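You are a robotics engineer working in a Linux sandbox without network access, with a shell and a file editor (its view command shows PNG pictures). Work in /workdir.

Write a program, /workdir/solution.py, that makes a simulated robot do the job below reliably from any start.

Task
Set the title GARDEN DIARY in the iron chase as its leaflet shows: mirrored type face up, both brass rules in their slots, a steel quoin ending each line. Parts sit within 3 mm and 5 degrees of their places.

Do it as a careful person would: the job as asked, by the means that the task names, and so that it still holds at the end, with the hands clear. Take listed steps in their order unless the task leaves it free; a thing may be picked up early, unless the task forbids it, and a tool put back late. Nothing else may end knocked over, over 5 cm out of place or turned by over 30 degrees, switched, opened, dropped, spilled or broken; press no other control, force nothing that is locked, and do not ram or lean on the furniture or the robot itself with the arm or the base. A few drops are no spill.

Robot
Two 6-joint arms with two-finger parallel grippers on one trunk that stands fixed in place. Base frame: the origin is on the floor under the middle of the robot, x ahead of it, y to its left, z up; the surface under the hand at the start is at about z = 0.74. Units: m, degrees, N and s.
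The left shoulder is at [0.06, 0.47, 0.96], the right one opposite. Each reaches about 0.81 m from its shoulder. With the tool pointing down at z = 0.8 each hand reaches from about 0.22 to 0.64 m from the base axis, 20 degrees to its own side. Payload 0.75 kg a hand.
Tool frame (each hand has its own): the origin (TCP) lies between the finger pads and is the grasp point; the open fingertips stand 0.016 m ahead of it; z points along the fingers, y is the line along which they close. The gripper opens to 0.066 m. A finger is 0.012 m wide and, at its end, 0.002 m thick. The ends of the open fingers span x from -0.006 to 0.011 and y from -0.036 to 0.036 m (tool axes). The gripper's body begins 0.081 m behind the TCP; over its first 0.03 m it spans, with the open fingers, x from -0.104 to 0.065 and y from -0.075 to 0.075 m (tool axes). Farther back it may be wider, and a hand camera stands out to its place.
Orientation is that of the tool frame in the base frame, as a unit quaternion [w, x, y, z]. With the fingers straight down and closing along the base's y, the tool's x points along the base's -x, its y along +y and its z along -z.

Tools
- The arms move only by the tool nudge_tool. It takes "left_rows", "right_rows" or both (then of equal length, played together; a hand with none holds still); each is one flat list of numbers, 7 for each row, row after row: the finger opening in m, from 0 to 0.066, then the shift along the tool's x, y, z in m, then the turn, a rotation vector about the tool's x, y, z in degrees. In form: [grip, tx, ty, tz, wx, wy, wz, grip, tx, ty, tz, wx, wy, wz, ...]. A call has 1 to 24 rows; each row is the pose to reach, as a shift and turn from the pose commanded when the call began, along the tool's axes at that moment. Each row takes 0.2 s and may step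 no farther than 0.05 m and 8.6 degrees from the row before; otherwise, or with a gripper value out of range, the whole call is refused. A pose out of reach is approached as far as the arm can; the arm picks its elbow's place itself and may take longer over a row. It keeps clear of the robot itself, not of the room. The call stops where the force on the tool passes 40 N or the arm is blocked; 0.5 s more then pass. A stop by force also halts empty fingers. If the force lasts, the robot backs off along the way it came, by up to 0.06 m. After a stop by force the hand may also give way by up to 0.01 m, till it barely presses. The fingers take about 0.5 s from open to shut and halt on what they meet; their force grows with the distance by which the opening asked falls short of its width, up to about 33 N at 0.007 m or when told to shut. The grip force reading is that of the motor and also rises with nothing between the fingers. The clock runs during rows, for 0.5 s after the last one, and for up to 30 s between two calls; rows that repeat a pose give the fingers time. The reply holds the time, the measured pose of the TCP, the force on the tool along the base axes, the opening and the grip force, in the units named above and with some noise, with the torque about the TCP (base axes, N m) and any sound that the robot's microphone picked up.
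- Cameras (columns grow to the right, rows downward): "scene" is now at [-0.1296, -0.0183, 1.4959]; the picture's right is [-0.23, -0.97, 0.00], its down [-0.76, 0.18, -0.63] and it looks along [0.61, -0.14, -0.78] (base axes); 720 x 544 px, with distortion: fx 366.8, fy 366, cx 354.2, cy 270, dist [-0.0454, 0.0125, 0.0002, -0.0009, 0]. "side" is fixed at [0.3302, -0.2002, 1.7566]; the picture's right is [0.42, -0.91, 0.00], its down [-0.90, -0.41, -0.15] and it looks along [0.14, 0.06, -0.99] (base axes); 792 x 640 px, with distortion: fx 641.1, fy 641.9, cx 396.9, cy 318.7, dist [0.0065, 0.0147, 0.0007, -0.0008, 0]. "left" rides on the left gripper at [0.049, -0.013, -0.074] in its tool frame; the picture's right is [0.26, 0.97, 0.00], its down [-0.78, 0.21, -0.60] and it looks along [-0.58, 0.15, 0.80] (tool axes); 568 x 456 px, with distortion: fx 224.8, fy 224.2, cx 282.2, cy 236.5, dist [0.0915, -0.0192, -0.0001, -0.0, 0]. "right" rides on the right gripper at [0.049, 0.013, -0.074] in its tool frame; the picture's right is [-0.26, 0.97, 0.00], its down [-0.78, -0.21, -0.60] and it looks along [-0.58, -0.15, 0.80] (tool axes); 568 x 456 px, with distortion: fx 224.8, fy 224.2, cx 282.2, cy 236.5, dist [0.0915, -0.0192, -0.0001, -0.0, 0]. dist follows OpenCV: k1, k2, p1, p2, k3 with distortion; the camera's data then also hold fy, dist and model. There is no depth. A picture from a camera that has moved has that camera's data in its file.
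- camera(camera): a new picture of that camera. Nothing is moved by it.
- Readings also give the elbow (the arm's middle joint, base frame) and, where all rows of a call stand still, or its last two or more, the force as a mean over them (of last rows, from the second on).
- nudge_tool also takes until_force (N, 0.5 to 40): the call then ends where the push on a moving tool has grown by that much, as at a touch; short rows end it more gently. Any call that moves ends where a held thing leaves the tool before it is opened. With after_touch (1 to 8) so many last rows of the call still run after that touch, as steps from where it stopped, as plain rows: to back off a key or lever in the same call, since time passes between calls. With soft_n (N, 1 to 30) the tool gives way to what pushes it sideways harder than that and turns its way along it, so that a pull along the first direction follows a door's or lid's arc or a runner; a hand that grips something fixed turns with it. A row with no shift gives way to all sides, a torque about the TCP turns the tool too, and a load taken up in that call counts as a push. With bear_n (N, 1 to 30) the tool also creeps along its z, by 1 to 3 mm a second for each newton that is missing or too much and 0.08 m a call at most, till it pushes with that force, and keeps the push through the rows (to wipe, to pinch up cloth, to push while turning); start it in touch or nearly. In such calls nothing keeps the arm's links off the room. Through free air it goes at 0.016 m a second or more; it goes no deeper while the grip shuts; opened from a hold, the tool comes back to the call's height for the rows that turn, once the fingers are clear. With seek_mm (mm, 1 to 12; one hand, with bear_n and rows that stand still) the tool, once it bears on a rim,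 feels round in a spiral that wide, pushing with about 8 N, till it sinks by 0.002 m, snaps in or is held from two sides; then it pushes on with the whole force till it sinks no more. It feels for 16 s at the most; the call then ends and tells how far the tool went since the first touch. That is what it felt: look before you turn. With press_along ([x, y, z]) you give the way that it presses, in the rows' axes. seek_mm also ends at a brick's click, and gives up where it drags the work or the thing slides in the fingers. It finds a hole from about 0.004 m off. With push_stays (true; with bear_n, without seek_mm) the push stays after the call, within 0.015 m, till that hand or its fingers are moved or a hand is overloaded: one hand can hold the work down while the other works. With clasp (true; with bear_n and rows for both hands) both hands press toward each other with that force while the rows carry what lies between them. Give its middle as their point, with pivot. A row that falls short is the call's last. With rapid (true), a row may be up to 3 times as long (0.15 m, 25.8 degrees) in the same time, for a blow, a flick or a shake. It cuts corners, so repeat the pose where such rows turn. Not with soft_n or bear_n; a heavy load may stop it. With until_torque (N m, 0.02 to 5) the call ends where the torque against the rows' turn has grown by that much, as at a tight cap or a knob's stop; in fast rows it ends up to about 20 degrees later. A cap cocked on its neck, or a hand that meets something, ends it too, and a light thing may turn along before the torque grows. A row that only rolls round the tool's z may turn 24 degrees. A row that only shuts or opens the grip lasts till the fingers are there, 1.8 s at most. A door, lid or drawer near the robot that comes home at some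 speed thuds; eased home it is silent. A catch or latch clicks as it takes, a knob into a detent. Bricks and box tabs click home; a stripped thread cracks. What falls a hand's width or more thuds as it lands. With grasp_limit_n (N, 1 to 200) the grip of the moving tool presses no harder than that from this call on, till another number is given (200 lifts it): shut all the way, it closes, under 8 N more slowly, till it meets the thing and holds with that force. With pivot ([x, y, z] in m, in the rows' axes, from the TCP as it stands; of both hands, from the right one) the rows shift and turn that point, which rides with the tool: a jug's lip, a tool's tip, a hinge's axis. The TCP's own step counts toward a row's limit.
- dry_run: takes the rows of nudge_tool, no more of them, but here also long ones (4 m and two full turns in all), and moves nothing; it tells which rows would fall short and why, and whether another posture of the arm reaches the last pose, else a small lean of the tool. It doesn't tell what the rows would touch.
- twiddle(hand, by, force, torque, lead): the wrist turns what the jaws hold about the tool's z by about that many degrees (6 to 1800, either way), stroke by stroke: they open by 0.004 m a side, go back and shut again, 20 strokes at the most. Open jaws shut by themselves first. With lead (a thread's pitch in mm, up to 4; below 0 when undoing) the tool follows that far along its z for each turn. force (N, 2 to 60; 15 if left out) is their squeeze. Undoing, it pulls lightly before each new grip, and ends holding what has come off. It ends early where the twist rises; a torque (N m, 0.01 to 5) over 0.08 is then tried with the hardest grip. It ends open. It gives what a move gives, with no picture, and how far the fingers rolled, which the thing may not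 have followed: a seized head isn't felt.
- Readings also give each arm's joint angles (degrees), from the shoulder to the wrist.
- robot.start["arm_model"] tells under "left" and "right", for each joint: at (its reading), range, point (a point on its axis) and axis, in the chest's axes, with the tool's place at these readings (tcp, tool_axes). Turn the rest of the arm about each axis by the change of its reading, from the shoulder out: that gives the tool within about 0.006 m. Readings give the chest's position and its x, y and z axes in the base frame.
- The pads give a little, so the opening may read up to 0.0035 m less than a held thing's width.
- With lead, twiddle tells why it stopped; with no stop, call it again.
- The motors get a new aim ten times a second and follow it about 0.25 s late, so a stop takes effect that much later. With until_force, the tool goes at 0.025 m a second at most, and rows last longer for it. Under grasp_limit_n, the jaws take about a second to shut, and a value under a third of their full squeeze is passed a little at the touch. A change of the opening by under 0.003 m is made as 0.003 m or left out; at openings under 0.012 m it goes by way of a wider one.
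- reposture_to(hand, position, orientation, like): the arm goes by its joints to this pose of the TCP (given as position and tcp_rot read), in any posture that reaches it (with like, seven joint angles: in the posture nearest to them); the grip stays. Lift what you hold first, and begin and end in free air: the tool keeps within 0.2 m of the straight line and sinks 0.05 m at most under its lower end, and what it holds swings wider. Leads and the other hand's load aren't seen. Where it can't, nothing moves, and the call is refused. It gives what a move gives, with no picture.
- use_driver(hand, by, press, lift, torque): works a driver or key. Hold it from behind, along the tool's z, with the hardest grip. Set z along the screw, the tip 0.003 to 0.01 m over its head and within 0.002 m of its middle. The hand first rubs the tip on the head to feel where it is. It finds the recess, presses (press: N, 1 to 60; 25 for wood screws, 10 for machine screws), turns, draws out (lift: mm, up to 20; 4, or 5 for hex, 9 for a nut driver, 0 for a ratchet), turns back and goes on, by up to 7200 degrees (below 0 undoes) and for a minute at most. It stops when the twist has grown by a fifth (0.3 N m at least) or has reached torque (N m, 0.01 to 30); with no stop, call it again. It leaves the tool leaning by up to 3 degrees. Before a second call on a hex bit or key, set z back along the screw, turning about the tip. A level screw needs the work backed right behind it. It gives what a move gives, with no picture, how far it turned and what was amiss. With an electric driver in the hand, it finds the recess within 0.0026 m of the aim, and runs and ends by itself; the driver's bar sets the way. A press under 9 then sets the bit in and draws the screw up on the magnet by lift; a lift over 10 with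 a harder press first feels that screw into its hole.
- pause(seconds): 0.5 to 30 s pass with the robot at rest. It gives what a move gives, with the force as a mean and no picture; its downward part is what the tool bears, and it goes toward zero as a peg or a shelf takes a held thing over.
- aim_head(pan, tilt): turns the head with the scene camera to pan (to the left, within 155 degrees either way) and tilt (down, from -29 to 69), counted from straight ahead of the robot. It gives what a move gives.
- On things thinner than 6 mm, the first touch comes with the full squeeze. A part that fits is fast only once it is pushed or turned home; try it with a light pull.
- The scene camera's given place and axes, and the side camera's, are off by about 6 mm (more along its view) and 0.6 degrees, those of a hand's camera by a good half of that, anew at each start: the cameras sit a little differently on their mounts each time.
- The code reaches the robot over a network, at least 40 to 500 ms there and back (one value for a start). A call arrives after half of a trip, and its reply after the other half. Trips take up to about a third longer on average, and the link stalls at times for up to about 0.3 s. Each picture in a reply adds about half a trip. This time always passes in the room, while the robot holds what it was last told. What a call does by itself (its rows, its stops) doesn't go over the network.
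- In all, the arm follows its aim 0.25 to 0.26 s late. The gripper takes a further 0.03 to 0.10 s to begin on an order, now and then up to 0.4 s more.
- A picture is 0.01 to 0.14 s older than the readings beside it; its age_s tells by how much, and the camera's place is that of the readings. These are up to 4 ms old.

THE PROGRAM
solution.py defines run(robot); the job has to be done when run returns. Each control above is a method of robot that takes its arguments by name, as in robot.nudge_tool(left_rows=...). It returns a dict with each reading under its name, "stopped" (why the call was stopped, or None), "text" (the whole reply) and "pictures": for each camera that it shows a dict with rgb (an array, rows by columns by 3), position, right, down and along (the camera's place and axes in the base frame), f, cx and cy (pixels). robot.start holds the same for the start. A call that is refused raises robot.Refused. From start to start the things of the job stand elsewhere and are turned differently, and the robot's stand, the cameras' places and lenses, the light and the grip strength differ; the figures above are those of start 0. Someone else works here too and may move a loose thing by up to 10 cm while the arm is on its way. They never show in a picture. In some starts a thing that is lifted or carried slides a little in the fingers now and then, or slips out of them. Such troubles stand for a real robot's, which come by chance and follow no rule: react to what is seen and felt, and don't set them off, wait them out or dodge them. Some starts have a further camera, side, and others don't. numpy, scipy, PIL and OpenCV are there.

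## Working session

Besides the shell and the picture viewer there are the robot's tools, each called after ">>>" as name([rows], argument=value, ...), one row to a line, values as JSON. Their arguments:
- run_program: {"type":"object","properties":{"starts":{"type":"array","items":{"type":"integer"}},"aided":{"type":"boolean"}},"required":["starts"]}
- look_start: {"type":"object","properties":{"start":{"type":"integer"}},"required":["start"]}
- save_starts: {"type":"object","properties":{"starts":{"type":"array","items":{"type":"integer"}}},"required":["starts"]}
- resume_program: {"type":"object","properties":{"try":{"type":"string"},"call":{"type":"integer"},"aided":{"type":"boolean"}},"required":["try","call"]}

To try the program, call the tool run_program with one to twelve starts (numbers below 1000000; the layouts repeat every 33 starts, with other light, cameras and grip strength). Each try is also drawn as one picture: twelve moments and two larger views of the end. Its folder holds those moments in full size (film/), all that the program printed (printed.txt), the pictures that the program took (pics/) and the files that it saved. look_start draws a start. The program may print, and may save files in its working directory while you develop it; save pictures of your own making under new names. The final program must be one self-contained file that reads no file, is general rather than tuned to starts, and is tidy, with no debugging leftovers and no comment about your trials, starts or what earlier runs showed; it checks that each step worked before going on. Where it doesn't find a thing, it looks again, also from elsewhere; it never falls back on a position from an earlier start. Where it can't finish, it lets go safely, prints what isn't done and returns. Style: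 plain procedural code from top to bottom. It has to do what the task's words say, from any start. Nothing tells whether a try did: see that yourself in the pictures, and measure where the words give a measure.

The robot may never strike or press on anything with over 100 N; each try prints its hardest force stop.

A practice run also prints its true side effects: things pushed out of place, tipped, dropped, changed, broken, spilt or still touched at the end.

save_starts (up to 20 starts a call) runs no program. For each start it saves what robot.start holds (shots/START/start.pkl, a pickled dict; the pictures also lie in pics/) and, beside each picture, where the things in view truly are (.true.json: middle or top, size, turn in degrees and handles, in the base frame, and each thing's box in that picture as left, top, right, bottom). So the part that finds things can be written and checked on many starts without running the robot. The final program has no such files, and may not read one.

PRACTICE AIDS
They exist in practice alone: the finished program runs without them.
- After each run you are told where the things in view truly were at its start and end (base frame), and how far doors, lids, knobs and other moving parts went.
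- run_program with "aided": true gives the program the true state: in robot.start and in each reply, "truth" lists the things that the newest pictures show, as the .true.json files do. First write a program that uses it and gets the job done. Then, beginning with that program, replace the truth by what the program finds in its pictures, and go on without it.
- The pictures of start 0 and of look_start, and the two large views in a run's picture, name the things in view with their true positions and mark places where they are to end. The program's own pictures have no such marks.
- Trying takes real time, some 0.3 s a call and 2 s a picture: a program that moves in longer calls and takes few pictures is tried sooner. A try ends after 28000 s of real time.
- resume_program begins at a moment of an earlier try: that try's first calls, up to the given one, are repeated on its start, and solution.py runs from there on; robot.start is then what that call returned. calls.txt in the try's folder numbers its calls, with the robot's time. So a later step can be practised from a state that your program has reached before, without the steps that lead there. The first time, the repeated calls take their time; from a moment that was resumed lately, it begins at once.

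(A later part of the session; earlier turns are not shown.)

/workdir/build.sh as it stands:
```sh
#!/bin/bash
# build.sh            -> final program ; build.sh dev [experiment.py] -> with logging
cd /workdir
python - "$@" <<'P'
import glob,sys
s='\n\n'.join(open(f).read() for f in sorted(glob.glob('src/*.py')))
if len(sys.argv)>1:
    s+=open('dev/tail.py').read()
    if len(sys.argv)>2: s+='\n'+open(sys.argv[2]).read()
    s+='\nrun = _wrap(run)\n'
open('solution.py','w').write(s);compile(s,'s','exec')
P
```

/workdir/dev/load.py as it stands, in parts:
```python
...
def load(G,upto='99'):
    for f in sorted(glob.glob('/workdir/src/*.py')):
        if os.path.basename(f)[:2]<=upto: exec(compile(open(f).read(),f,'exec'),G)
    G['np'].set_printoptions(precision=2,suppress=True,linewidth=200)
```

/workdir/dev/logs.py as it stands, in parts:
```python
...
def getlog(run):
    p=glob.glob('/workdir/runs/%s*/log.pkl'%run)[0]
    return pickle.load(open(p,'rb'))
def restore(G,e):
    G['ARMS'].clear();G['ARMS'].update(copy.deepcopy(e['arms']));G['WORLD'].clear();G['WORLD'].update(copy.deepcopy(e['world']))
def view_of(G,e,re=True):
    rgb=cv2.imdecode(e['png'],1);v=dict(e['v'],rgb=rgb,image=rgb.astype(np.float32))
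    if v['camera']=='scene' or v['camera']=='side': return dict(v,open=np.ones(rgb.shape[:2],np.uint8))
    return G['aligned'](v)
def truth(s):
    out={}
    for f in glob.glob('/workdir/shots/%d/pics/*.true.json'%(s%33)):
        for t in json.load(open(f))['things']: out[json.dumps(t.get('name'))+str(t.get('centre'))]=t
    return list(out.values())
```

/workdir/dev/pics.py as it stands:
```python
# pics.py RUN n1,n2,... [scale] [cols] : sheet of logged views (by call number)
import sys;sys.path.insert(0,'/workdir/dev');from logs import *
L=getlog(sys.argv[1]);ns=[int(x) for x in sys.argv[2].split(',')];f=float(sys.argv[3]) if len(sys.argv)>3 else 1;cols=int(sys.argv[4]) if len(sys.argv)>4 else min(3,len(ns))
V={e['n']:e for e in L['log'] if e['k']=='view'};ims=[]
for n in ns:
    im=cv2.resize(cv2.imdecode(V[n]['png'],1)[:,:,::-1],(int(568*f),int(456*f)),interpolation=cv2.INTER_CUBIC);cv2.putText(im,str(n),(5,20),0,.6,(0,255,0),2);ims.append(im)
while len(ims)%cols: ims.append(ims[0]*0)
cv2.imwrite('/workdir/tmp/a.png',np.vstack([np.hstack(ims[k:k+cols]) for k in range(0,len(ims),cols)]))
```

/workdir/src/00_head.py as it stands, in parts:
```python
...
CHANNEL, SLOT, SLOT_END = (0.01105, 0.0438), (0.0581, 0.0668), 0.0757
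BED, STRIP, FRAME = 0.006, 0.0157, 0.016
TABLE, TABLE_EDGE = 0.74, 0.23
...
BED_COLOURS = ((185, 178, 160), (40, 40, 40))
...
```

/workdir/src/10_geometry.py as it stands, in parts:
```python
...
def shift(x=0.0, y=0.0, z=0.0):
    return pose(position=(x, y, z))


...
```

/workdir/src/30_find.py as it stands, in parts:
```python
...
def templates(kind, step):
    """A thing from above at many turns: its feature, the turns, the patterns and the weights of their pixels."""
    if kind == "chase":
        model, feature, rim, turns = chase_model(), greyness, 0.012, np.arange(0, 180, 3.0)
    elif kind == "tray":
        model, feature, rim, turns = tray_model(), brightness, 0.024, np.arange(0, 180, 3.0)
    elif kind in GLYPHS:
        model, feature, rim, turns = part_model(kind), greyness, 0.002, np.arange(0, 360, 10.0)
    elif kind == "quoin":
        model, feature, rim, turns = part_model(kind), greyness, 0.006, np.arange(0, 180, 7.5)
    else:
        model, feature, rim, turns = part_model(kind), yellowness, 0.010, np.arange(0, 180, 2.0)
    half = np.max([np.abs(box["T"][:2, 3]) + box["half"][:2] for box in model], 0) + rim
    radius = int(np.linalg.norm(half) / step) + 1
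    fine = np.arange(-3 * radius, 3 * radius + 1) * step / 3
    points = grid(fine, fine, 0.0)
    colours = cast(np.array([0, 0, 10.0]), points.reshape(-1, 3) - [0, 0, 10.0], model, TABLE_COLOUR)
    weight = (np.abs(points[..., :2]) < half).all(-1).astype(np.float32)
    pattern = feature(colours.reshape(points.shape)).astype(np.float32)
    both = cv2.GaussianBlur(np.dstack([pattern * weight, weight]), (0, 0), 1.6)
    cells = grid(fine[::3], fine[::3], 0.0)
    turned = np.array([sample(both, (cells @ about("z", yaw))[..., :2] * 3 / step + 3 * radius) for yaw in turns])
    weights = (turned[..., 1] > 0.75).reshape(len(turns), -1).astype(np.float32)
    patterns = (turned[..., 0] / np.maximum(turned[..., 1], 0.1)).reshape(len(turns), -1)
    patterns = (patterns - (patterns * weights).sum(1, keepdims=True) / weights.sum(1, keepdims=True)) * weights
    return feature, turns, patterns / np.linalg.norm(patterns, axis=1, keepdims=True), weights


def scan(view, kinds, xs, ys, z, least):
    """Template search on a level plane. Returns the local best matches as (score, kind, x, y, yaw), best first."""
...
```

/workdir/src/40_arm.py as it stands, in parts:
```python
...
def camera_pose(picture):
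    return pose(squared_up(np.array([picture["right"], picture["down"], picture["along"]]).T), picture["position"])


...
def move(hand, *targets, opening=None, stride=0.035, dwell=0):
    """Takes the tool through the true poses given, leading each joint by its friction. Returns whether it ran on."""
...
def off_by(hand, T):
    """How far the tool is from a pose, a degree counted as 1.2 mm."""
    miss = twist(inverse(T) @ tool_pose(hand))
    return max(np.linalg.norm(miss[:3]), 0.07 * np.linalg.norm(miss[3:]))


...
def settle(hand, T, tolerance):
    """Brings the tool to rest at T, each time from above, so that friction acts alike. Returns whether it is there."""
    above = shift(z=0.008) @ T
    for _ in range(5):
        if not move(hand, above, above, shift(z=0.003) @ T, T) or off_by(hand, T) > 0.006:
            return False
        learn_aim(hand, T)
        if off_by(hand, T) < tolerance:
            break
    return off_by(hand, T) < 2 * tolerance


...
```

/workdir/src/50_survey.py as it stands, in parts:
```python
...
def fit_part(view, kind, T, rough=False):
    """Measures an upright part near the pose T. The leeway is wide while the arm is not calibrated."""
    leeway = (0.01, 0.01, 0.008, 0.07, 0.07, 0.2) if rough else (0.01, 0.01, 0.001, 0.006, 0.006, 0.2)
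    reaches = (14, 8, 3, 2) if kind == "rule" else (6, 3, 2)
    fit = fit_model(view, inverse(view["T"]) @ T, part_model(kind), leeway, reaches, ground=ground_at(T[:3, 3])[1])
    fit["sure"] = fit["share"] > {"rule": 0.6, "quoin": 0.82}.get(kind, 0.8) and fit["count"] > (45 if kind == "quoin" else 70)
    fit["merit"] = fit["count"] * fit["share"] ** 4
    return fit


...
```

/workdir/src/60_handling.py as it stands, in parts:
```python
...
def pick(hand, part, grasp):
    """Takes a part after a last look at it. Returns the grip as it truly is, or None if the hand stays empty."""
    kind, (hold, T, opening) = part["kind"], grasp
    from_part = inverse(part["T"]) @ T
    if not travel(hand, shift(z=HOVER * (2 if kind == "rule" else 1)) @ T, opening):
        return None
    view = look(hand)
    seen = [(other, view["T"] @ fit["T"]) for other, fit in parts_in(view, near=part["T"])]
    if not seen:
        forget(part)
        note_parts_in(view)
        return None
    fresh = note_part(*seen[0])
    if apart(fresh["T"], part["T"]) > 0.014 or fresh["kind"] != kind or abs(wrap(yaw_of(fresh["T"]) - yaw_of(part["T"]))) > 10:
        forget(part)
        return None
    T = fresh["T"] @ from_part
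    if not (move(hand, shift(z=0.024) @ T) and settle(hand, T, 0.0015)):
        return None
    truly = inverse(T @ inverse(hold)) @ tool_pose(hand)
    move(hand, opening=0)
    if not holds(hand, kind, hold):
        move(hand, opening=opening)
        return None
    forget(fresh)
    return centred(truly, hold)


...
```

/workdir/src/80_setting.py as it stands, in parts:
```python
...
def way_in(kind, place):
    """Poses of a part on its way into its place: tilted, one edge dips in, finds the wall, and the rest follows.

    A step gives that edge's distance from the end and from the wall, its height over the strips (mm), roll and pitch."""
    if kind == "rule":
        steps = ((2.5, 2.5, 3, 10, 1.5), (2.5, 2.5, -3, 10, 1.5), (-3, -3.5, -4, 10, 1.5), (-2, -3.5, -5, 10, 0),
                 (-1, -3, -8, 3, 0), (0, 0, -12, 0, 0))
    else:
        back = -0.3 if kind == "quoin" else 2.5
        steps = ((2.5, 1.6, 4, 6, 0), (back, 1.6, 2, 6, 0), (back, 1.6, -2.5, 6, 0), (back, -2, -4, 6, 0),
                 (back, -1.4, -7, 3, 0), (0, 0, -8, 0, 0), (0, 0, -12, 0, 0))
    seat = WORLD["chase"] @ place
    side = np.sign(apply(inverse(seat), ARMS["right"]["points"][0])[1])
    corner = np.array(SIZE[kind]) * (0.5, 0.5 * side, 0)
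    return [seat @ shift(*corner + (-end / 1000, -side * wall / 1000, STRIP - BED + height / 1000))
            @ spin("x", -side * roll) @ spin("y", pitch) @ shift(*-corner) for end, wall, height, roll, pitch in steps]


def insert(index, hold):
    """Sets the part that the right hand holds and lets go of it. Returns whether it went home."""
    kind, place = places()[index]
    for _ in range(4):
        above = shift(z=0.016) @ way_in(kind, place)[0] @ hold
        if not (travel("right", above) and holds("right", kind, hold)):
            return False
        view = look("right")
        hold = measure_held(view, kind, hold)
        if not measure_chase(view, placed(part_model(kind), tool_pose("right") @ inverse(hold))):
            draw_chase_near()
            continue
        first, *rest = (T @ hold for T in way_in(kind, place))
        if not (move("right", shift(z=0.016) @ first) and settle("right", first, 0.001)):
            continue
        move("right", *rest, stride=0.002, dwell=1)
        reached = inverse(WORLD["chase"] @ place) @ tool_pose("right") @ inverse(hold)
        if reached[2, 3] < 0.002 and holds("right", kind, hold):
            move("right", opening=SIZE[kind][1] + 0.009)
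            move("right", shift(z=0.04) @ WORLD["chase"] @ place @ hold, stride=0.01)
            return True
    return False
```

```bash
cd /workdir && export OPENBLAS_NUM_THREADS=1 && python dev/tr.py 013 36 999 mf | cut -c1-200; python dev/pics.py 013 $(python dev/tr.py 013 50 999 | awk '/VIEW/{printf "%s,",$1}' | sed 's/,$//') 1.0
```

```text
36 VIEW right
    fit chase 0.91 572 [ 3.7 -1.7  3.3  0.3  0.6  0. ]
36 < chase True (479.6,-149.7,743.3|-96.0 ln0.7)
    fit chase 0.91 572 [ 0.  -0.   0.   0.3  0.6  0. ]
36 < chase True (479.6,-149.7,743.3|-95.9 ln0.7)
36 < find_chase None
37   mv r 5 [ 480 -150  784] err [2.2 1.6 1.3] [ 0.5 -0.1 -0.1] gap 30.1
38 VIEW right
    fit chase 0.87 357 [ 0.8 -0.8  0.3  0.4  0.6 -0.1]
38 < chase True (478.7,-150.4,743.6|-96.0 ln0.8)
39   mv r 4 [ 479 -151  764] err [ 1.3 -0.1 -0.3] [ 0.1 -0.1 -0. ] gap 30.1
40   mv r 4 [ 479 -151  764] err [-0.3 -0.3 -1.1] [-0.4 -0.1 -0.2] gap 30.1
41   mv r 4 [ 479 -151  764] err [1.2 0.  1.1] [ 0.2 -0.1 -0. ] gap 30.1
42   mv r 4 [ 479 -151  764] err [ 0.7 -0.4 -0.7] [-0.3  0.  -0.2] gap 30.1
42 < settle True
43   mv r 1 [ 479 -151  754] err [0.2 0.5 0.4] [ 0.2 -0.   0.3] gap 30.1
44   mv r 0 [ 479 -150  754] err [0. 0. 0.] [0. 0. 0.] gap 21.7
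45   mv r 1 [ 454 -166  754] err [ 5.7 -0.  -0.4] [ 0.6 -0.9 -0.4] gap 22.0
46   mv r 1 [ 425 -181  754] err [ 7.  -3.9 -1. ] [ 0.7 -0.6 -1.8] gap 22.0
47   mv r 1 [ 423 -177  754] err [ 5.  -8.2 -0.4] [-0.1  0.1 -1.3] gap 22.0
48   mv r 1 [ 428 -186  753] err [-0.1 -0.2 -0.1] [0.1 0.1 0. ] gap 21.7
49   mv r 0 [ 428 -185  755] err [0. 0. 0.] [0. 0. 0.] gap 27.6
50   mv r 5 [ 459 -178  872] err [-0.5 -3.3  0. ] [-0.4  0.3  0.3] gap 27.6
51 VIEW right
    fit chase 0.87 572 [-1.7  0.7  3.1  0.4  0.9  1.3]
51 < chase True (428.7,-179.0,743.1|-97.7 ln1.0)
    fit chase 0.87 573 [-0.  -0.   0.   0.4  0.9 -0. ]
51 < chase True (428.7,-179.0,743.1|-97.7 ln0.9)
51 < find_chase None
51 < draw_chase_near None
51 > fetch G
52   mv r 5 [ 356 -380  864] err [-0.7  1.5 -0.5] [ 0.6 -0.1 -0.1] gap 27.6
52 > pick left G(488.7,111.6,744.0|-96.4 ln0.0)
53   mv l 5 [489 112 792] err [-2.6 -1.8 -1.1] [ 0.1  0.3 -0.3] gap 50.0
54 VIEW left
    fit G 0.98 233 [-1.8 -1.   1.7 -0.4  0.   3.1]
    fit D 0.59 134 [ 0.8  0.9  1.4  0.2 -0.1  3.2]
    fit I 0.44 72 [ 0.2  0.1  0.9 -0.2 -0.  -9. ]
55   mv l 1 [488 112 783] err [1.5 1.3 0.8] [-0.1 -0.2  0. ] gap 50.0
56   mv l 4 [488 112 759] err [ 1.5  0.1 -0.5] [-0.1 -0.1  0. ] gap 50.0
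57   mv l 4 [488 112 759] err [-1.6  1.1 -3.7] [0.3 0.6 0.2] gap 50.0
58   mv l 4 [488 112 759] err [ 2.1 -0.2  2.6] [-0.2 -0.5 -0.4] gap 50.0
59   mv l 4 [488 112 759] err [-0.8  0.1  0.3] [-0.1  0.2  0.5] gap 50.0
59 < settle True
60   mv l 0 [487 112 758] err [0. 0. 0.] [0. 0. 0.] gap 30.8
60 < pick (3.9,0.0,29.1|0.0 ln179.9)
60 > put_down left G
61   mv l 5 [275   0 783] err [-0.6 -2.5  1.6] [-0.3 -0.4 -0.4] gap 30.8
62   mv l 1 [275   0 749] err [ 1.2 -0.2  4.9] [-0.3 -0.2  0.2] gap 30.8
63   mv l 0 [276   0 754] err [0. 0. 0.] [0. 0. 0.] gap 47.9
64   mv l 1 [276   0 808] err [ 1.6  0.6 -1.4] [ 0.4  0.3 -0.1] gap 47.9
64 < put_down True
66   mv l 5 [336 300 904] err [-1.6  0.3  0.3] [0.2 0.3 0.4] gap 47.9
66 > pick right G(276.2,-0.3,740.0|-179.8 ln0.0)
68   mv r 5 [276   0 788] err [ 0.5  0.8 -1.8] [-0.2 -0.3  0.2] gap 49.7
69 VIEW right
    fit G 0.78 166 [-1.7  0.3  3.3 -0.3  0.1 -0.4]
    fit D 0.26 56 [-0.5  0.3  0.8  0.   0.   1. ]
    fit G 0.78 166 [-1.2 -0.2  3.3 -0.3  0.1 -0.4]
    fit I 0.25 38 [-0.6 -1.2  0.   0.  -0.1  5.8]
    fit D 0.31 69 [ 1.7  0.4  1.7  0.1 -0.1 -0.9]
    fit Y 0.19 40 [-0.8 -0.  -0.1 -0.  -0.  -2.5]
    fit I 0.31 40 [-0.3 -5.7  0.  -0.   0.   1.3]
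    fit I 0.25 39 [-0.4  4.7  0.  -0.   0.   0.6]
    fit I 0.14 23 [-0.4  4.4  0.  -0.   0.  -2.1]
    fit A 0.18 47 [-0.1 -1.7  0.1 -0.   0.  -3.6]
    fit I 0.16 31 [ 0.7 -2.  -0.1 -0.  -0.   1.6]
    fit Y 0.16 34 [ 0.4 -3.8  0.1  0.  -0.  11.7]
    fit I 0.18 32 [ 0.7  1.5 -0.3 -0.  -0.   0.1]
69 < pick None
```

View /workdir/tmp/a.png

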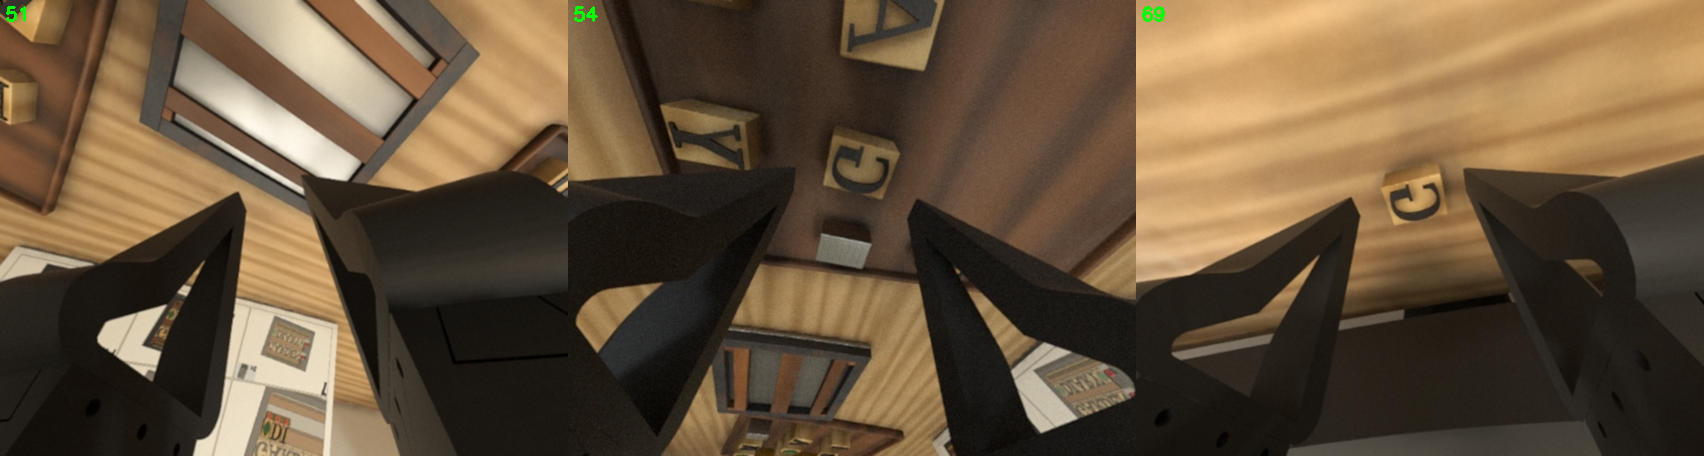

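```bash
cd /workdir && export OPENBLAS_NUM_THREADS=1 && python - <<'E'
p='src/40_arm.py';s=open(p).read()
s=s.replace('''    above = shift(z=0.008) @ T
    for _ in range(5):
        if not move(hand, above, above, shift(z=0.003) @ T, T) or off_by(hand, T) > 0.006:
''','''    for _ in range(5):
        if not move(hand, *(shift(z=z) @ T for z in (0.02, 0.02, 0.015, 0.01, 0.006, 0.003, 0))) or off_by(hand, T) > 0.006:
''')
open(p,'w').write(s)
p='src/50_survey.py';s=open(p).read()
s=s.replace("(0.01, 0.01, 0.001, 0.006, 0.006, 0.2)","(0.01, 0.01, 0.002, 0.008, 0.008, 0.2)")
s=s.replace('''    fit["sure"] = fit["share"] > {"rule": 0.6, "quoin": 0.82}.get(kind, 0.8) and fit["count"] > (45 if kind == "quoin" else 70)
''','''    least = {"rule": 0.6, "quoin": 0.82}.get(kind, 0.8) - 0.12 * (fit["T"][2, 3] < 0.16)
    fit["sure"] = fit["share"] > least and fit["count"] > (45 if kind == "quoin" else 70)
''')
open(p,'w').write(s)
p='src/60_handling.py';s=open(p).read()
s=s.replace("if not (move(hand, shift(z=0.024) @ T) and settle(hand, T, 0.0015)):","if not (move(hand, shift(z=0.024) @ T) and settle(hand, T, 0.002)):")
open(p,'w').write(s)
p='src/80_setting.py';s=open(p).read()
s=s.replace('''        if not (move("right", shift(z=0.016) @ first) and settle("right", first, 0.001)):''','''        if not settle("right", first, 0.0012):''')
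s=s.replace("above = shift(z=0.016) @","above = shift(z=0.018) @")
s=s.replace('''((2.5, 1.6, 4, 6, 0), (back, 1.6, 2, 6, 0), (back, 1.6, -2.5, 6, 0), (back, -2, -4, 6, 0),
                 (back, -1.4, -7, 3, 0), (0, 0, -8, 0, 0), (0, 0, -12, 0, 0))''','''((2.5, 1.8, 4, 7, 0), (back, 1.8, 2, 7, 0), (back, 1.8, -3.5, 7, 0), (back, -3.5, -5, 7, 0),
                 (back, -2.5, -7.5, 3, 0), (0, 0, -8, 0, 0), (0, 0, -13, 0, 0))''')
open(p,'w').write(s)
E
./build.sh dev
```

```text
(no output)
```

>>> run_program(starts=[9])

```text
start 9: the program ran to its end; ended at 716 s after 335 calls; force stops 0; side effects: rule is still touched; picture: runs/014_start9/film.png
truly, at the start (base frame, m): iron chase middle [0.482, -0.147, 0.748], turned -95.0 degrees; letter g type middle [0.477, 0.11, 0.756], turned -97.0 degrees; letter a type middle [0.456, -0.345, 0.756], turned -112.0 degrees; letter r type middle [0.543, 0.054, 0.756], turned -99.0 degrees; letter d type middle [0.506, -0.416, 0.756], turned -101.0 degrees; letter e type middle [0.411, 0.167, 0.756], turned -88.0 degrees; letter n type middle [0.376, -0.378, 0.756], turned -108.0 degrees; leaf ornament middle [0.36, -0.429, 0.756], turned -113.0 degrees; letter d type middle [0.407, 0.059, 0.756], turned -92.0 degrees; letter i type middle [0.521, -0.364, 0.756], turned -102.0 degrees; letter a type middle [0.479, 0.164, 0.756], turned -90.0 degrees; letter r type middle [0.426, -0.449, 0.756], turned -108.0 degrees; letter y type middle [0.409, 0.113, 0.756], turned -92.0 degrees; leaf ornament middle [0.441, -0.397, 0.756], turned -108.0 degrees; brass rule middle [0.432, -0.503, 0.756], turned -16.0 degrees; steel quoin middle [0.475, 0.056, 0.755], turned -96.0 degrees
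truly, at the end (base frame, m): iron chase middle [0.435, -0.176, 0.748], turned -98.0 degrees; letter g type middle [0.453, -0.249, 0.758], turned -98.0 degrees; letter a type middle [0.456, -0.223, 0.758], turned -98.0 degrees; letter r type middle [0.409, -0.164, 0.758], turned -98.0 degrees; letter d type middle [0.462, -0.178, 0.758], turned -98.0 degrees; letter e type middle [0.464, -0.158, 0.758], turned -98.0 degrees; letter n type middle [0.468, -0.135, 0.758], turned -98.0 degrees; leaf ornament middle [0.398, -0.245, 0.758], turned -98.0 degrees; letter d type middle [0.401, -0.225, 0.758], turned -98.0 degrees; letter i type middle [0.403, -0.208, 0.758], turned -98.0 degrees; letter a type middle [0.405, -0.187, 0.758], turned -98.0 degrees; letter r type middle [0.459, -0.199, 0.758], turned -98.0 degrees; letter y type middle [0.412, -0.143, 0.758], turned -97.0 degrees; leaf ornament middle [0.414, -0.123, 0.758], turned -97.0 degrees; brass rule middle [0.442, -0.192, 0.989], turned -42.0 degrees; steel quoin middle [0.475, 0.056, 0.755], turned -96.0 degrees
Traceback (most recent call last):
  File "solution.py", line 1236, in run
    try: fn(rec)
         ~~^^^^^
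  File "solution.py", line 1182, in run
    if not insert(index, fetch(kind)):
           ~~~~~~^^^^^^^^^^^^^^^^^^^^
  File "solution.py", line 1220, in f
    r = fn(*a, **kw)
  File "solution.py", line 1133, in insert
    draw_chase_near()
    ~~~~~~~~~~~~~~~^^
  File "solution.py", line 1220, in f
    r = fn(*a, **kw)
  File "solution.py", line 1064, in draw_chase_near
    find_chase()
    ~~~~~~~~~~^^
  File "solution.py", line 1220, in f
    r = fn(*a, **kw)
  File "solution.py", line 1019, in find_chase
    raise Trouble("the chase was not found")
<run_path>.Trouble: the chase was not found

calls 335 pics 63 real 434 cpu 36
```

```bash
cd /workdir && export OPENBLAS_NUM_THREADS=1 && python dev/tr.py 014 62 100 mf | cut -c1-160; echo ....; python dev/tr.py 014 100 999 f | grep -v 'fit [A-Zl]' | grep -E 'held|chase|insert|fit|STOP|False' | cut -c1-160; python dev/pics.py 014 $(python dev/tr.py 014 300 999 | awk '/VIEW/{printf "%s,",$1}' | sed 's/,$//') 0.9
```

```text
62   mv r 5 [277   1 788] err [-0.3  0.2 -2.3] [-0.1 -0.2  0.5] gap 49.7
63 VIEW right
    fit G 0.79 166 [-1.7  1.1  3.7 -0.1  0.1  0.4]
    fit D 0.33 70 [ 2.6 -0.6  5.4  0.1  0.2  3.1]
63 < pick None
63 > pick right G(263.0,1.8,743.7|-179.6 ln0.2)
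64   mv r 5 [263   2 792] err [-1.1  0.3 -1.7] [-0.3  0.2 -0.4] gap 49.7
65 VIEW right
    fit G 0.80 172 [-0.4  0.2  3.7 -0.1  0.2  0.1]
    fit I 0.30 47 [ 0.7  1.4  0.9 -0.1  0.1  4.6]
    fit Y 0.24 51 [-0.5  0.4 -0.4  0.   0.1  4.1]
    fit I 0.47 73 [-0.3  0.   0.9  0.1  0.  -1.2]
66   mv r 1 [263   2 781] err [-0.3  0.5  0.3] [-0.3  0.1  0.2] gap 49.7
67   mv r 7 [263   2 757] err [ 0.1 -0.4 -1.2] [-0.2 -0.2 -0.2] gap 49.7
67 < settle True
68   mv r 0 [263   1 755] err [0. 0. 0.] [0. 0. 0.] gap 30.8
68 < pick (4.0,0.0,27.6|0.0 ln179.8)
68 < fetch (4.0,0.0,27.6|0.0 ln179.8)
68 > insert 0 (4.0,0.0,27.6|0.0 ln179.8)
71   mv r 5 [ 449 -249  794] err [ 0.7 -0.4 -0.2] [ 0.3  0.1 -0.1] gap 30.8
72 VIEW right
    fit G 0.70 146 [ 0.1 -0.1  1.3  0.2  0.   0.1]
72 < held [ 0.1 -0.1  1.3  0.2  0.   0.1]
    fit chase 0.80 244 [-0.5 -0.   0.2  0.4  0.2  0.1]
72 < chase True (431.6,-177.8,743.0|-98.0 ln0.5)
73   mv r 7 [ 450 -248  775] err [ 0.2  0.5 -0.2] [-0.1  0.1  0.1] gap 30.8
73 < settle True
74   mv r 6 [ 449 -250  756] err [-0.8 -1.3  2.6] [ 0.4 -0.1  0.1] gap 30.8
75   mv r 0 [ 447 -251  759] err [0. 0. 0.] [0. 0. 0.] gap 40.3
76   mv r 1 [ 449 -250  800] err [-0.1  0.1  0.1] [-0.1  0.2  0.3] gap 40.9
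76 < insert True
76 > fetch A
76 > pick right A(451.4,-347.5,744.0|-112.6 ln0.0)
77   mv r 5 [ 451 -347  792] err [ 0.  -0.3  0. ] [ 0.  -0.1 -0.2] gap 49.7
78 VIEW right
    fit I 0.40 56 [ 1.2 -0.6  0.1  0.   0.  -0.5]
    fit A 0.95 237 [-1.2 -0.3  1.2  0.7  0.3 -2.5]
    fit N 0.23 58 [-1.2  2.2  2.3 -0.1 -0.1  0.4]
    fit Y 0.54 119 [ 2.2  0.1  0.6 -0.1  0.   7.4]
79   mv r 1 [ 451 -348  782] err [-0.   0.4  0.8] [ 0.  0. -0.] gap 49.7
80   mv r 7 [ 451 -348  758] err [-0.5  0.3  1.1] [0.2 0.1 0.5] gap 49.7
80 < settle True
81   mv r 0 [ 450 -348  758] err [0. 0. 0.] [0. 0. 0.] gap 30.8
81 < pick (4.0,0.0,29.9|0.0 ln179.9)
81 < fetch (4.0,0.0,29.9|0.0 ln179.9)
81 > insert 1 (4.0,0.0,29.9|0.0 ln179.9)
82   mv r 5 [ 453 -222  797] err [0.2 1.1 0.9] [-0.  -0.1 -0.2] gap 30.8
83 VIEW right
    fit A 0.77 188 [ 0.4 -0.1  1.2  0.5 -0.1 -0.2]
83 < held [ 0.4 -0.1  1.2  0.5 -0.1 -0.2]
    fit chase 0.82 268 [-0.3 -0.  -0.   0.2  0.2  0. ]
83 < chase True (431.6,-177.4,743.0|-98.0 ln0.3)
84   mv r 7 [ 453 -222  778] err [ 1.  -0.9 -0.3] [ 0.   0.2 -0.2] gap 30.8
85   mv r 7 [ 453 -222  778] err [-0.2  1.1 -0.1] [-0.   0.1  0.1] gap 30.8
85 < settle True
86   mv r 6 [ 453 -224  759] err [-0.4 -0.9  2.1] [ 0.1 -0.4  0.1] gap 30.8
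87   mv r 0 [ 452 -225  759] err [0. 0. 0.] [0. 0. 0.] gap 40.6
88   mv r 1 [ 453 -224  802] err [-0.7 -2.  -0.8] [-0.1 -0.  -0.4] gap 40.9
88 < insert True
88 > fetch R
88 > pick right R(419.5,-452.2,744.0|-108.9 ln0.0)
89   mv r 5 [ 419 -452  792] err [1.2 1.1 0.5] [ 0.1 -0.2  0.2] gap 49.7
90 VIEW right
    fit R 0.96 218 [-2.1 -0.5  1.2  0.4  0.1  1.3]
    fit I 0.59 102 [ 0.9 -0.1  1.3 -0.4 -0.3  1.2]
    fit E 0.44 99 [-1.1  1.3  0.7  0.4  0.1  1.2]
91   mv r 1 [ 420 -452  782] err [0.1 0.9 0.2] [ 0.  0. -0.] gap 49.7
92   mv r 7 [ 420 -452  758] err [ 0.4 -0.4 -0.1] [-0.1 -0.1  0. ] gap 49.7
92 < settle True
93   mv r 0 [ 420 -453  758] err [0. 0. 0.] [0. 0. 0.] gap 30.8
93 < pick (4.3,0.0,28.7|0.0 ln179.9)
93 < fetch (4.3,0.0,28.7|0.0 ln179.9)
93 > insert 2 (4.3,0.0,28.7|0.0 ln179.9)
94   mv r 5 [ 456 -199  796] err [-4.8 -0.4 -2.1] [-0.2  0.2 -0.3] gap 30.8
95 VIEW right
    fit R 0.75 158 [-0.6  0.1 -1.3  0.2  0.5 -0.1]
95 < held [-0.6  0.1 -1.3  0.2  0.5 -0.1]
    fit chase 0.78 272 [0.1 0.2 0.2 0.1 0.1 0. ]
95 < chase True (431.7,-177.5,743.2|-97.9 ln0.2)
96   mv r 7 [ 456 -199  779] err [ 2.6 -0.1 -0.4] [ 0.2 -0.1  0. ] gap 30.8
97   mv r 7 [ 456 -199  779] err [ 0.2  1.6 -0.4] [-0.2  0.1  0.3] gap 30.8
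98   mv r 7 [ 456 -199  779] err [ 1.8 -0.7  0.4] [ 0.1 -0.  -0.3] gap 30.8
99   mv r 7 [ 456 -199  779] err [1.3 0.5 0.3] [ 0.1 -0.  -0. ] gap 30.8
100   mv r 7 [ 456 -199  779] err [-0.5 -0.8  1.4] [-0.1 -0.2  0.2] gap 30.8
100 < settle True
....
103 < insert True
108 > insert 3 (3.0,0.0,29.4|0.0 ln180.0)
110 < held [-0.2  0.  -2.2  0.1  1.2 -0. ]
    fit chase 0.74 279 [-0.1 -0.1 -0.   0.1  0.2  0. ]
110 < chase True (431.6,-177.4,743.2|-97.9 ln0.2)
118 < insert True
138 > insert 4 (3.6,0.0,29.3|0.0 ln179.8)
142 < held [ 0.4 -0.1  0.2  0.   0.3 -0. ]
    fit chase 0.70 324 [-0.1  0.1  0.   0.2  0.3 -0. ]
142 < chase True (431.7,-177.4,743.2|-98.0 ln0.4)
147 < insert True
152 > insert 5 (3.6,0.0,29.7|0.0 ln180.0)
154 < held [ 0.1 -0.   0.8 -0.3  0.4  0. ]
    fit chase 0.64 271 [-0.3 -0.2  0.2  0.4  0.3  0. ]
154 < chase True (431.6,-177.1,743.4|-98.0 ln0.5)
159 < insert True
164 > insert 6 (3.1,0.0,30.3|0.0 ln179.9)
166 < held [ 0.7 -0.  -0.6  0.2  0.3 -0.1]
    fit chase 0.75 205 [-0.1 -0.3 -0.3  0.4  0.3 -0.2]
166 < chase True (431.3,-176.9,743.1|-98.1 ln0.5)
170 < insert True
193 > insert 7 (2.2,0.0,28.9|0.0 ln180.0)
197 < held [ 0.6 -0.2  1.  -0.2 -0.   0.1]
    fit chase 0.72 213 [-0.  -0.2  0.2  0.5  0.3  0. ]
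197 < chase True (431.2,-176.9,743.3|-98.1 ln0.6)
202 < insert True
207 > insert 8 (1.2,0.0,28.4|0.0 ln179.8)
209 < held [ 0.4  0.2 -0.5 -0.2  0.5 -0.1]
    fit chase 0.71 208 [ 0.8 -0.2  0.2  0.6  0.5 -0. ]
209 < chase True (430.9,-177.6,743.5|-98.1 ln0.8)
217 < insert True
237 > insert 9 (3.5,0.0,27.4|0.0 ln179.9)
241 < held [ 0.3 -0.2  1.3  0.1 -0.4 -0.1]
    fit chase 0.70 216 [ 0.   0.2 -0.   0.6  0.3  0.1]
241 < chase True (431.1,-177.7,743.5|-98.0 ln0.6)
245 < insert True
265 > insert 10 (4.7,0.0,28.2|0.0 ln179.8)
269 < held [-0.8 -0.  -1.4  0.1  0.8  0. ]
    fit chase 0.66 221 [-0.5  0.1  0.1  0.5  0.2  0. ]
269 < chase True (431.2,-177.2,743.6|-98.0 ln0.5)
275 < insert True
295 > insert 11 (2.7,0.0,29.9|0.0 ln179.8)
299 < held [ 0.8 -0.  -0.1 -0.4  0.2  0.1]
    fit chase 0.64 295 [ 0.2  0.3 -0.   0.3  0.3  0. ]
299 < chase True (431.5,-177.4,743.6|-98.0 ln0.4)
303 < insert True
308 > insert 12 (2.7,0.0,28.7|0.0 ln180.0)
310 < held [ 0.3  0.1 -0.3 -0.2  0.7  0. ]
    fit chase 0.62 295 [-0.6 -0.1  0.1  0.2  0.2  0. ]
310 < chase True (431.5,-176.8,743.7|-97.9 ln0.3)
315 < insert True
    fit 150x8 1.00 316 [ 1.5  0.6 -2.8  0.8  0.2  0.9]
320 > insert 13 (3.9,0.0,28.6|0.0 ln179.8)
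    fit 150x8 0.57 89 [-0.  -0.6 -0.1  0.9 -0.8  0.1]
    fit 150x8 0.57 88 [-0.  -0.5  0.7  0.8 -2.2  0.4]
322 < held [0. 0. 0. 0. 0. 0.]
    fit chase 0.65 71 [-0.   0.4 -0.   0.5  0.3 -0.2]
322 < chase False (431.5,-176.8,743.7|-97.9 ln0.3)
322 > draw_chase_near
    fit chase 0.07 33 [-0.9 -0.6 -0.4  0.  -0.1  0.8]
325 < chase False (476.5,-191.8,740.0|-141.0 ln0.0)
    fit chase 0.06 33 [-0.  -0.8  0.  -0.1 -0.1 -1.6]
327 < chase False (476.5,-166.8,740.0|-102.0 ln0.0)
    fit chase 0.17 95 [ 2.4 -4.  -1.9  0.1  0.2  3. ]
327 < chase False (381.5,-166.8,740.0|-102.0 ln0.0)
    fit chase 0.14 89 [ 1.7 -3.2  1.1  0.   0.1  1. ]
332 < chase False (331.5,-161.8,740.0|-99.0 ln0.0)
```

View /workdir/tmp/a.png

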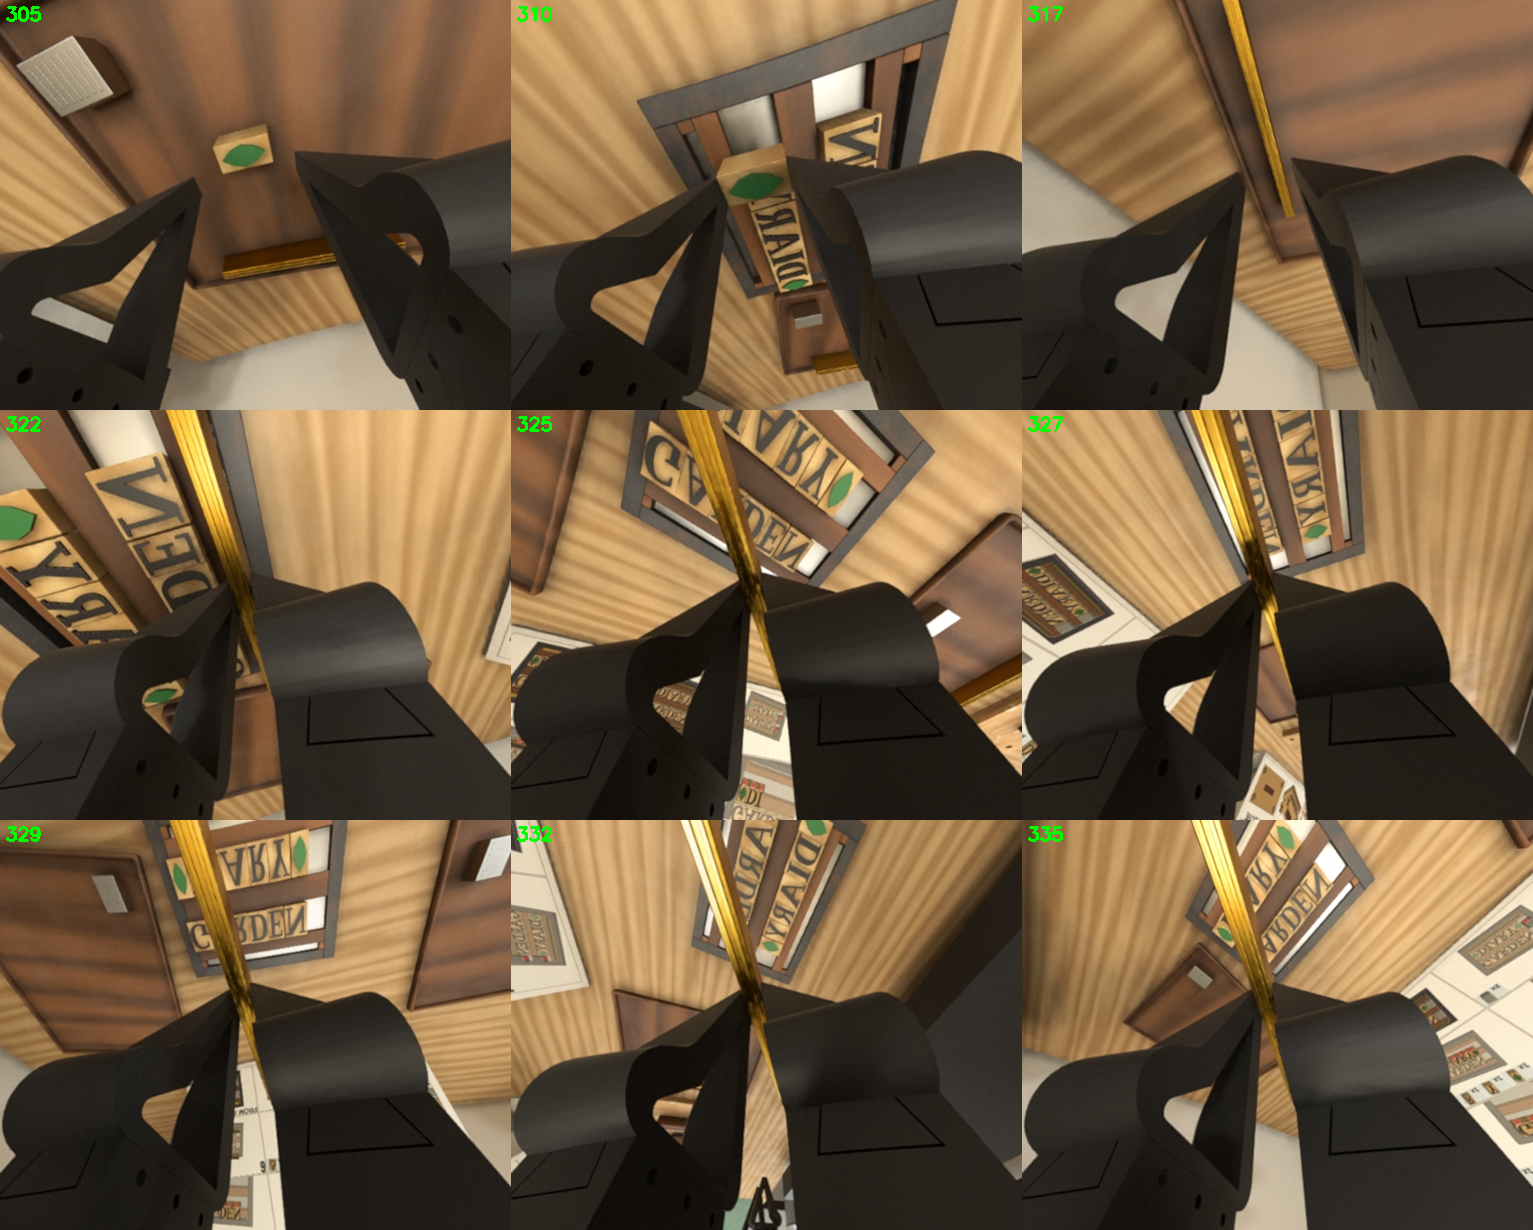

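```bash
cd /workdir && export OPENBLAS_NUM_THREADS=1
python - <<'E'
import sys;sys.path.insert(0,'/workdir/dev');from logs import *
print([(t['name'],t['size'],t['foot_top_z']) for t in truth(9) if 'rule' in t['name'] or 'quoin' in t['name'] or ' g ' in t['name']])
L=getlog('014');V={e['n']:cv2.imdecode(e['png'],1)[:,:,::-1] for e in L['log'] if e['k']=='view'}
z=lambda im,x,y,w,h,f:cv2.resize(im[y:y+h,x:x+w],None,fx=f,fy=f,interpolation=cv2.INTER_CUBIC)
cv2.imwrite('tmp/a.png',np.hstack([z(V[305],230,240,150,100,5)[:500,:600],z(V[305],10,30,150,125,4),z(V[322],160,0,125,125,4)]))
print(sorted(V)[:20])
E
```

```text
[('letter g type', [0.024, 0.032, 0.023], [0.744, 0.767]), ('brass rule', [0.15, 0.008, 0.023], [0.744, 0.767]), ('steel quoin', [0.022, 0.032, 0.021], [0.744, 0.765])]
[4, 7, 9, 11, 13, 15, 17, 19, 22, 24, 26, 28, 30, 32, 34, 36, 38, 48, 51, 63]
```

View /workdir/tmp/a.png

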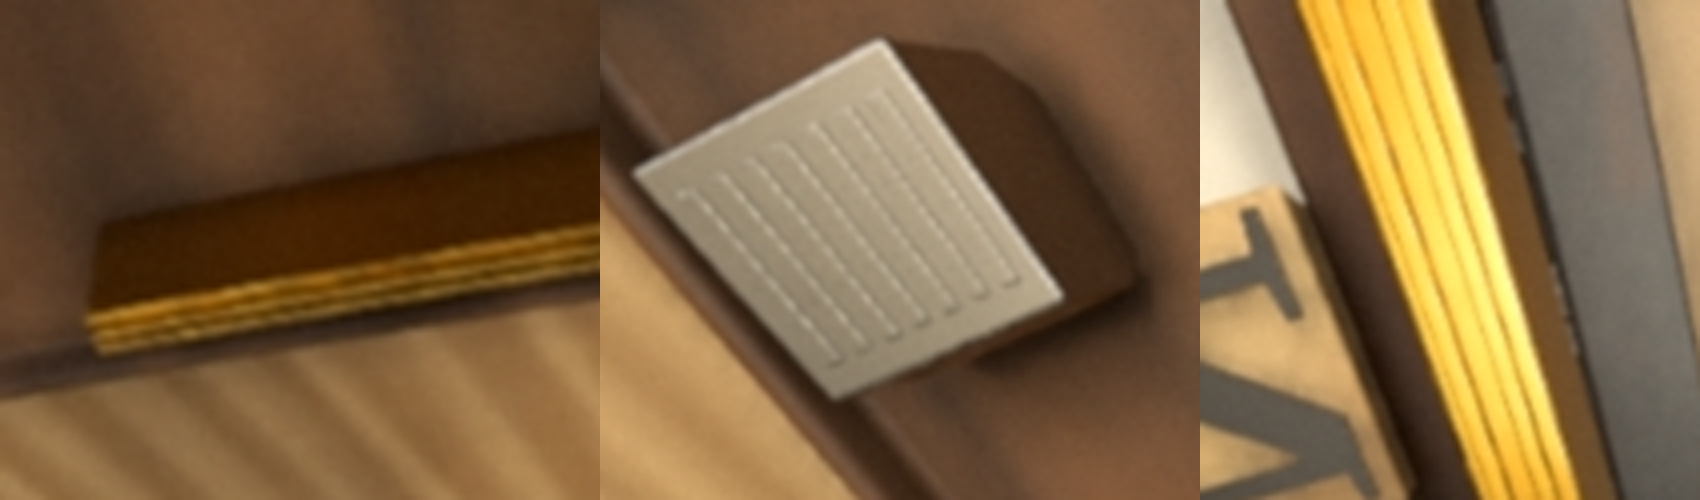

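```bash
cd /workdir && export OPENBLAS_NUM_THREADS=1 && python - <<'E'
p='src/30_find.py';s=open(p).read()
s=s.replace('''    weight = (np.abs(points[..., :2]) < half).all(-1).astype(np.float32)
''','''    weight = (np.abs(points[..., :2]) < half).all(-1).astype(np.float32)
    if kind == "chase":
        weight[(colours.reshape(points.shape) == BED_COLOURS[0]).all(-1) & (np.abs(points[..., 1]) < SLOT[0])] = 0
''')
open(p,'w').write(s)
E
cat > tmp/ch3.py <<'E'
import sys;sys.path.insert(0,'/workdir/dev');from load import *;load(globals(),'99');from logs import *
L=getlog('014')
for e in L['log']:
    if e['k']=='view' and e['n'] in (4,36,38,51,110,209,310,322,325,327,329,332,335):
        restore(globals(),e);v=view_of(globals(),e)
        xs, ys = (np.arange(-0.26, 0.26, 0.005) + m for m in (.43,-.17))
        print(e['n'],[np.round([m[0],*m[2:]],3).tolist() for m in scan(v,['chase'],xs,ys,TABLE+FRAME,.2)[:3]])
for s in range(0,33,3):
    st=pickle.load(open('shots/%d/start.pkl'%s,'rb'));c=[t for t in truth(s) if 'chase' in t['name']][0];p=st['pictures']['scene']
    v=dict(p,image=p['rgb'].astype(np.float32),T=camera_pose(p),open=np.ones(p['rgb'].shape[:2],np.uint8))
    print(c['centre'][:2],c['yaw']%180,[np.round([m[0],*m[2:]],2).tolist() for m in scan(v,['chase'],np.arange(0.25, 0.8, 0.005), np.arange(-0.55, 0.35, 0.005),TABLE+FRAME,.2)[:2]])
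E
python tmp/ch3.py
```

```text
4 [[0.705, 0.485, -0.145, 84.0], [0.466, 0.39, -0.135, 84.0], [0.428, 0.58, -0.155, 84.0]]
36 [[0.589, 0.48, -0.15, 84.0], [0.39, 0.615, -0.16, 87.0], [0.264, 0.48, 0.01, 177.0]]
38 [[0.454, 0.48, -0.145, 84.0], [0.374, 0.54, 0.01, 177.0], [0.352, 0.575, -0.155, 84.0]]
51 [[0.71, 0.445, -0.18, 81.0], [0.38, 0.54, -0.19, 84.0], [0.379, 0.59, -0.165, 84.0]]
110 [[0.436, 0.43, -0.18, 84.0], [0.412, 0.44, -0.115, 81.0], [0.296, 0.34, -0.13, 84.0]]
209 [[0.355, 0.43, -0.18, 84.0], [0.297, 0.29, -0.175, 81.0], [0.242, 0.355, -0.345, 84.0]]
310 [[0.281, 0.415, -0.27, 81.0], [0.279, 0.42, -0.16, 174.0], [0.261, 0.3, -0.11, 84.0]]
322 [[0.243, 0.445, -0.105, 81.0], [0.241, 0.435, -0.19, 84.0], [0.233, 0.58, -0.175, 84.0]]
325 [[0.348, 0.43, -0.18, 81.0], [0.335, 0.48, -0.19, 39.0], [0.252, 0.555, -0.285, 78.0]]
327 [[0.525, 0.43, -0.18, 81.0], [0.36, 0.57, -0.205, 78.0], [0.343, 0.3, -0.115, 84.0]]
329 [[0.388, 0.43, -0.18, 81.0], [0.296, 0.44, -0.23, 174.0], [0.245, 0.445, -0.36, 60.0]]
332 [[0.412, 0.44, -0.125, 84.0], [0.392, 0.295, -0.16, 84.0], [0.27, 0.615, -0.09, 90.0]]
335 [[0.408, 0.43, -0.18, 81.0], [0.335, 0.57, -0.195, 84.0], [0.233, 0.39, -0.365, 48.0]]
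[0.527, -0.156] 171.0 [[0.82, 0.55, -0.17, 171.0], [0.42, 0.56, -0.07, 174.0]]
[0.652, -0.099] 173.0 [[0.5, 0.65, -0.09, 171.0], [0.39, 0.65, 0.05, 174.0]]
[0.533, -0.087] 89.0 [[0.52, 0.55, -0.08, 90.0], [0.46, 0.45, -0.07, 90.0]]
[0.482, -0.147] 85.0 [[0.74, 0.49, -0.14, 84.0], [0.46, 0.39, -0.13, 84.0]]
[0.579, -0.147] 160.0 [[0.69, 0.58, -0.14, 159.0], [0.41, 0.55, -0.5, 177.0]]
[0.514, -0.145] 88.0 [[0.63, 0.51, -0.15, 87.0], [0.45, 0.6, -0.16, 87.0]]
[0.507, -0.101] 9.0 [[0.83, 0.51, -0.1, 9.0], [0.42, 0.48, -0.41, 3.0]]
[0.516, -0.145] 87.0 [[0.65, 0.52, -0.14, 87.0], [0.45, 0.61, -0.15, 87.0]]
[0.514, -0.158] 84.0 [[0.59, 0.51, -0.16, 84.0], [0.45, 0.61, -0.17, 81.0]]
[0.49, -0.142] 168.0 [[0.82, 0.5, -0.14, 168.0], [0.38, 0.56, -0.48, 174.0]]
[0.504, -0.097] 15.0 [[0.77, 0.51, -0.08, 15.0], [0.38, 0.58, -0.44, 21.0]]
```

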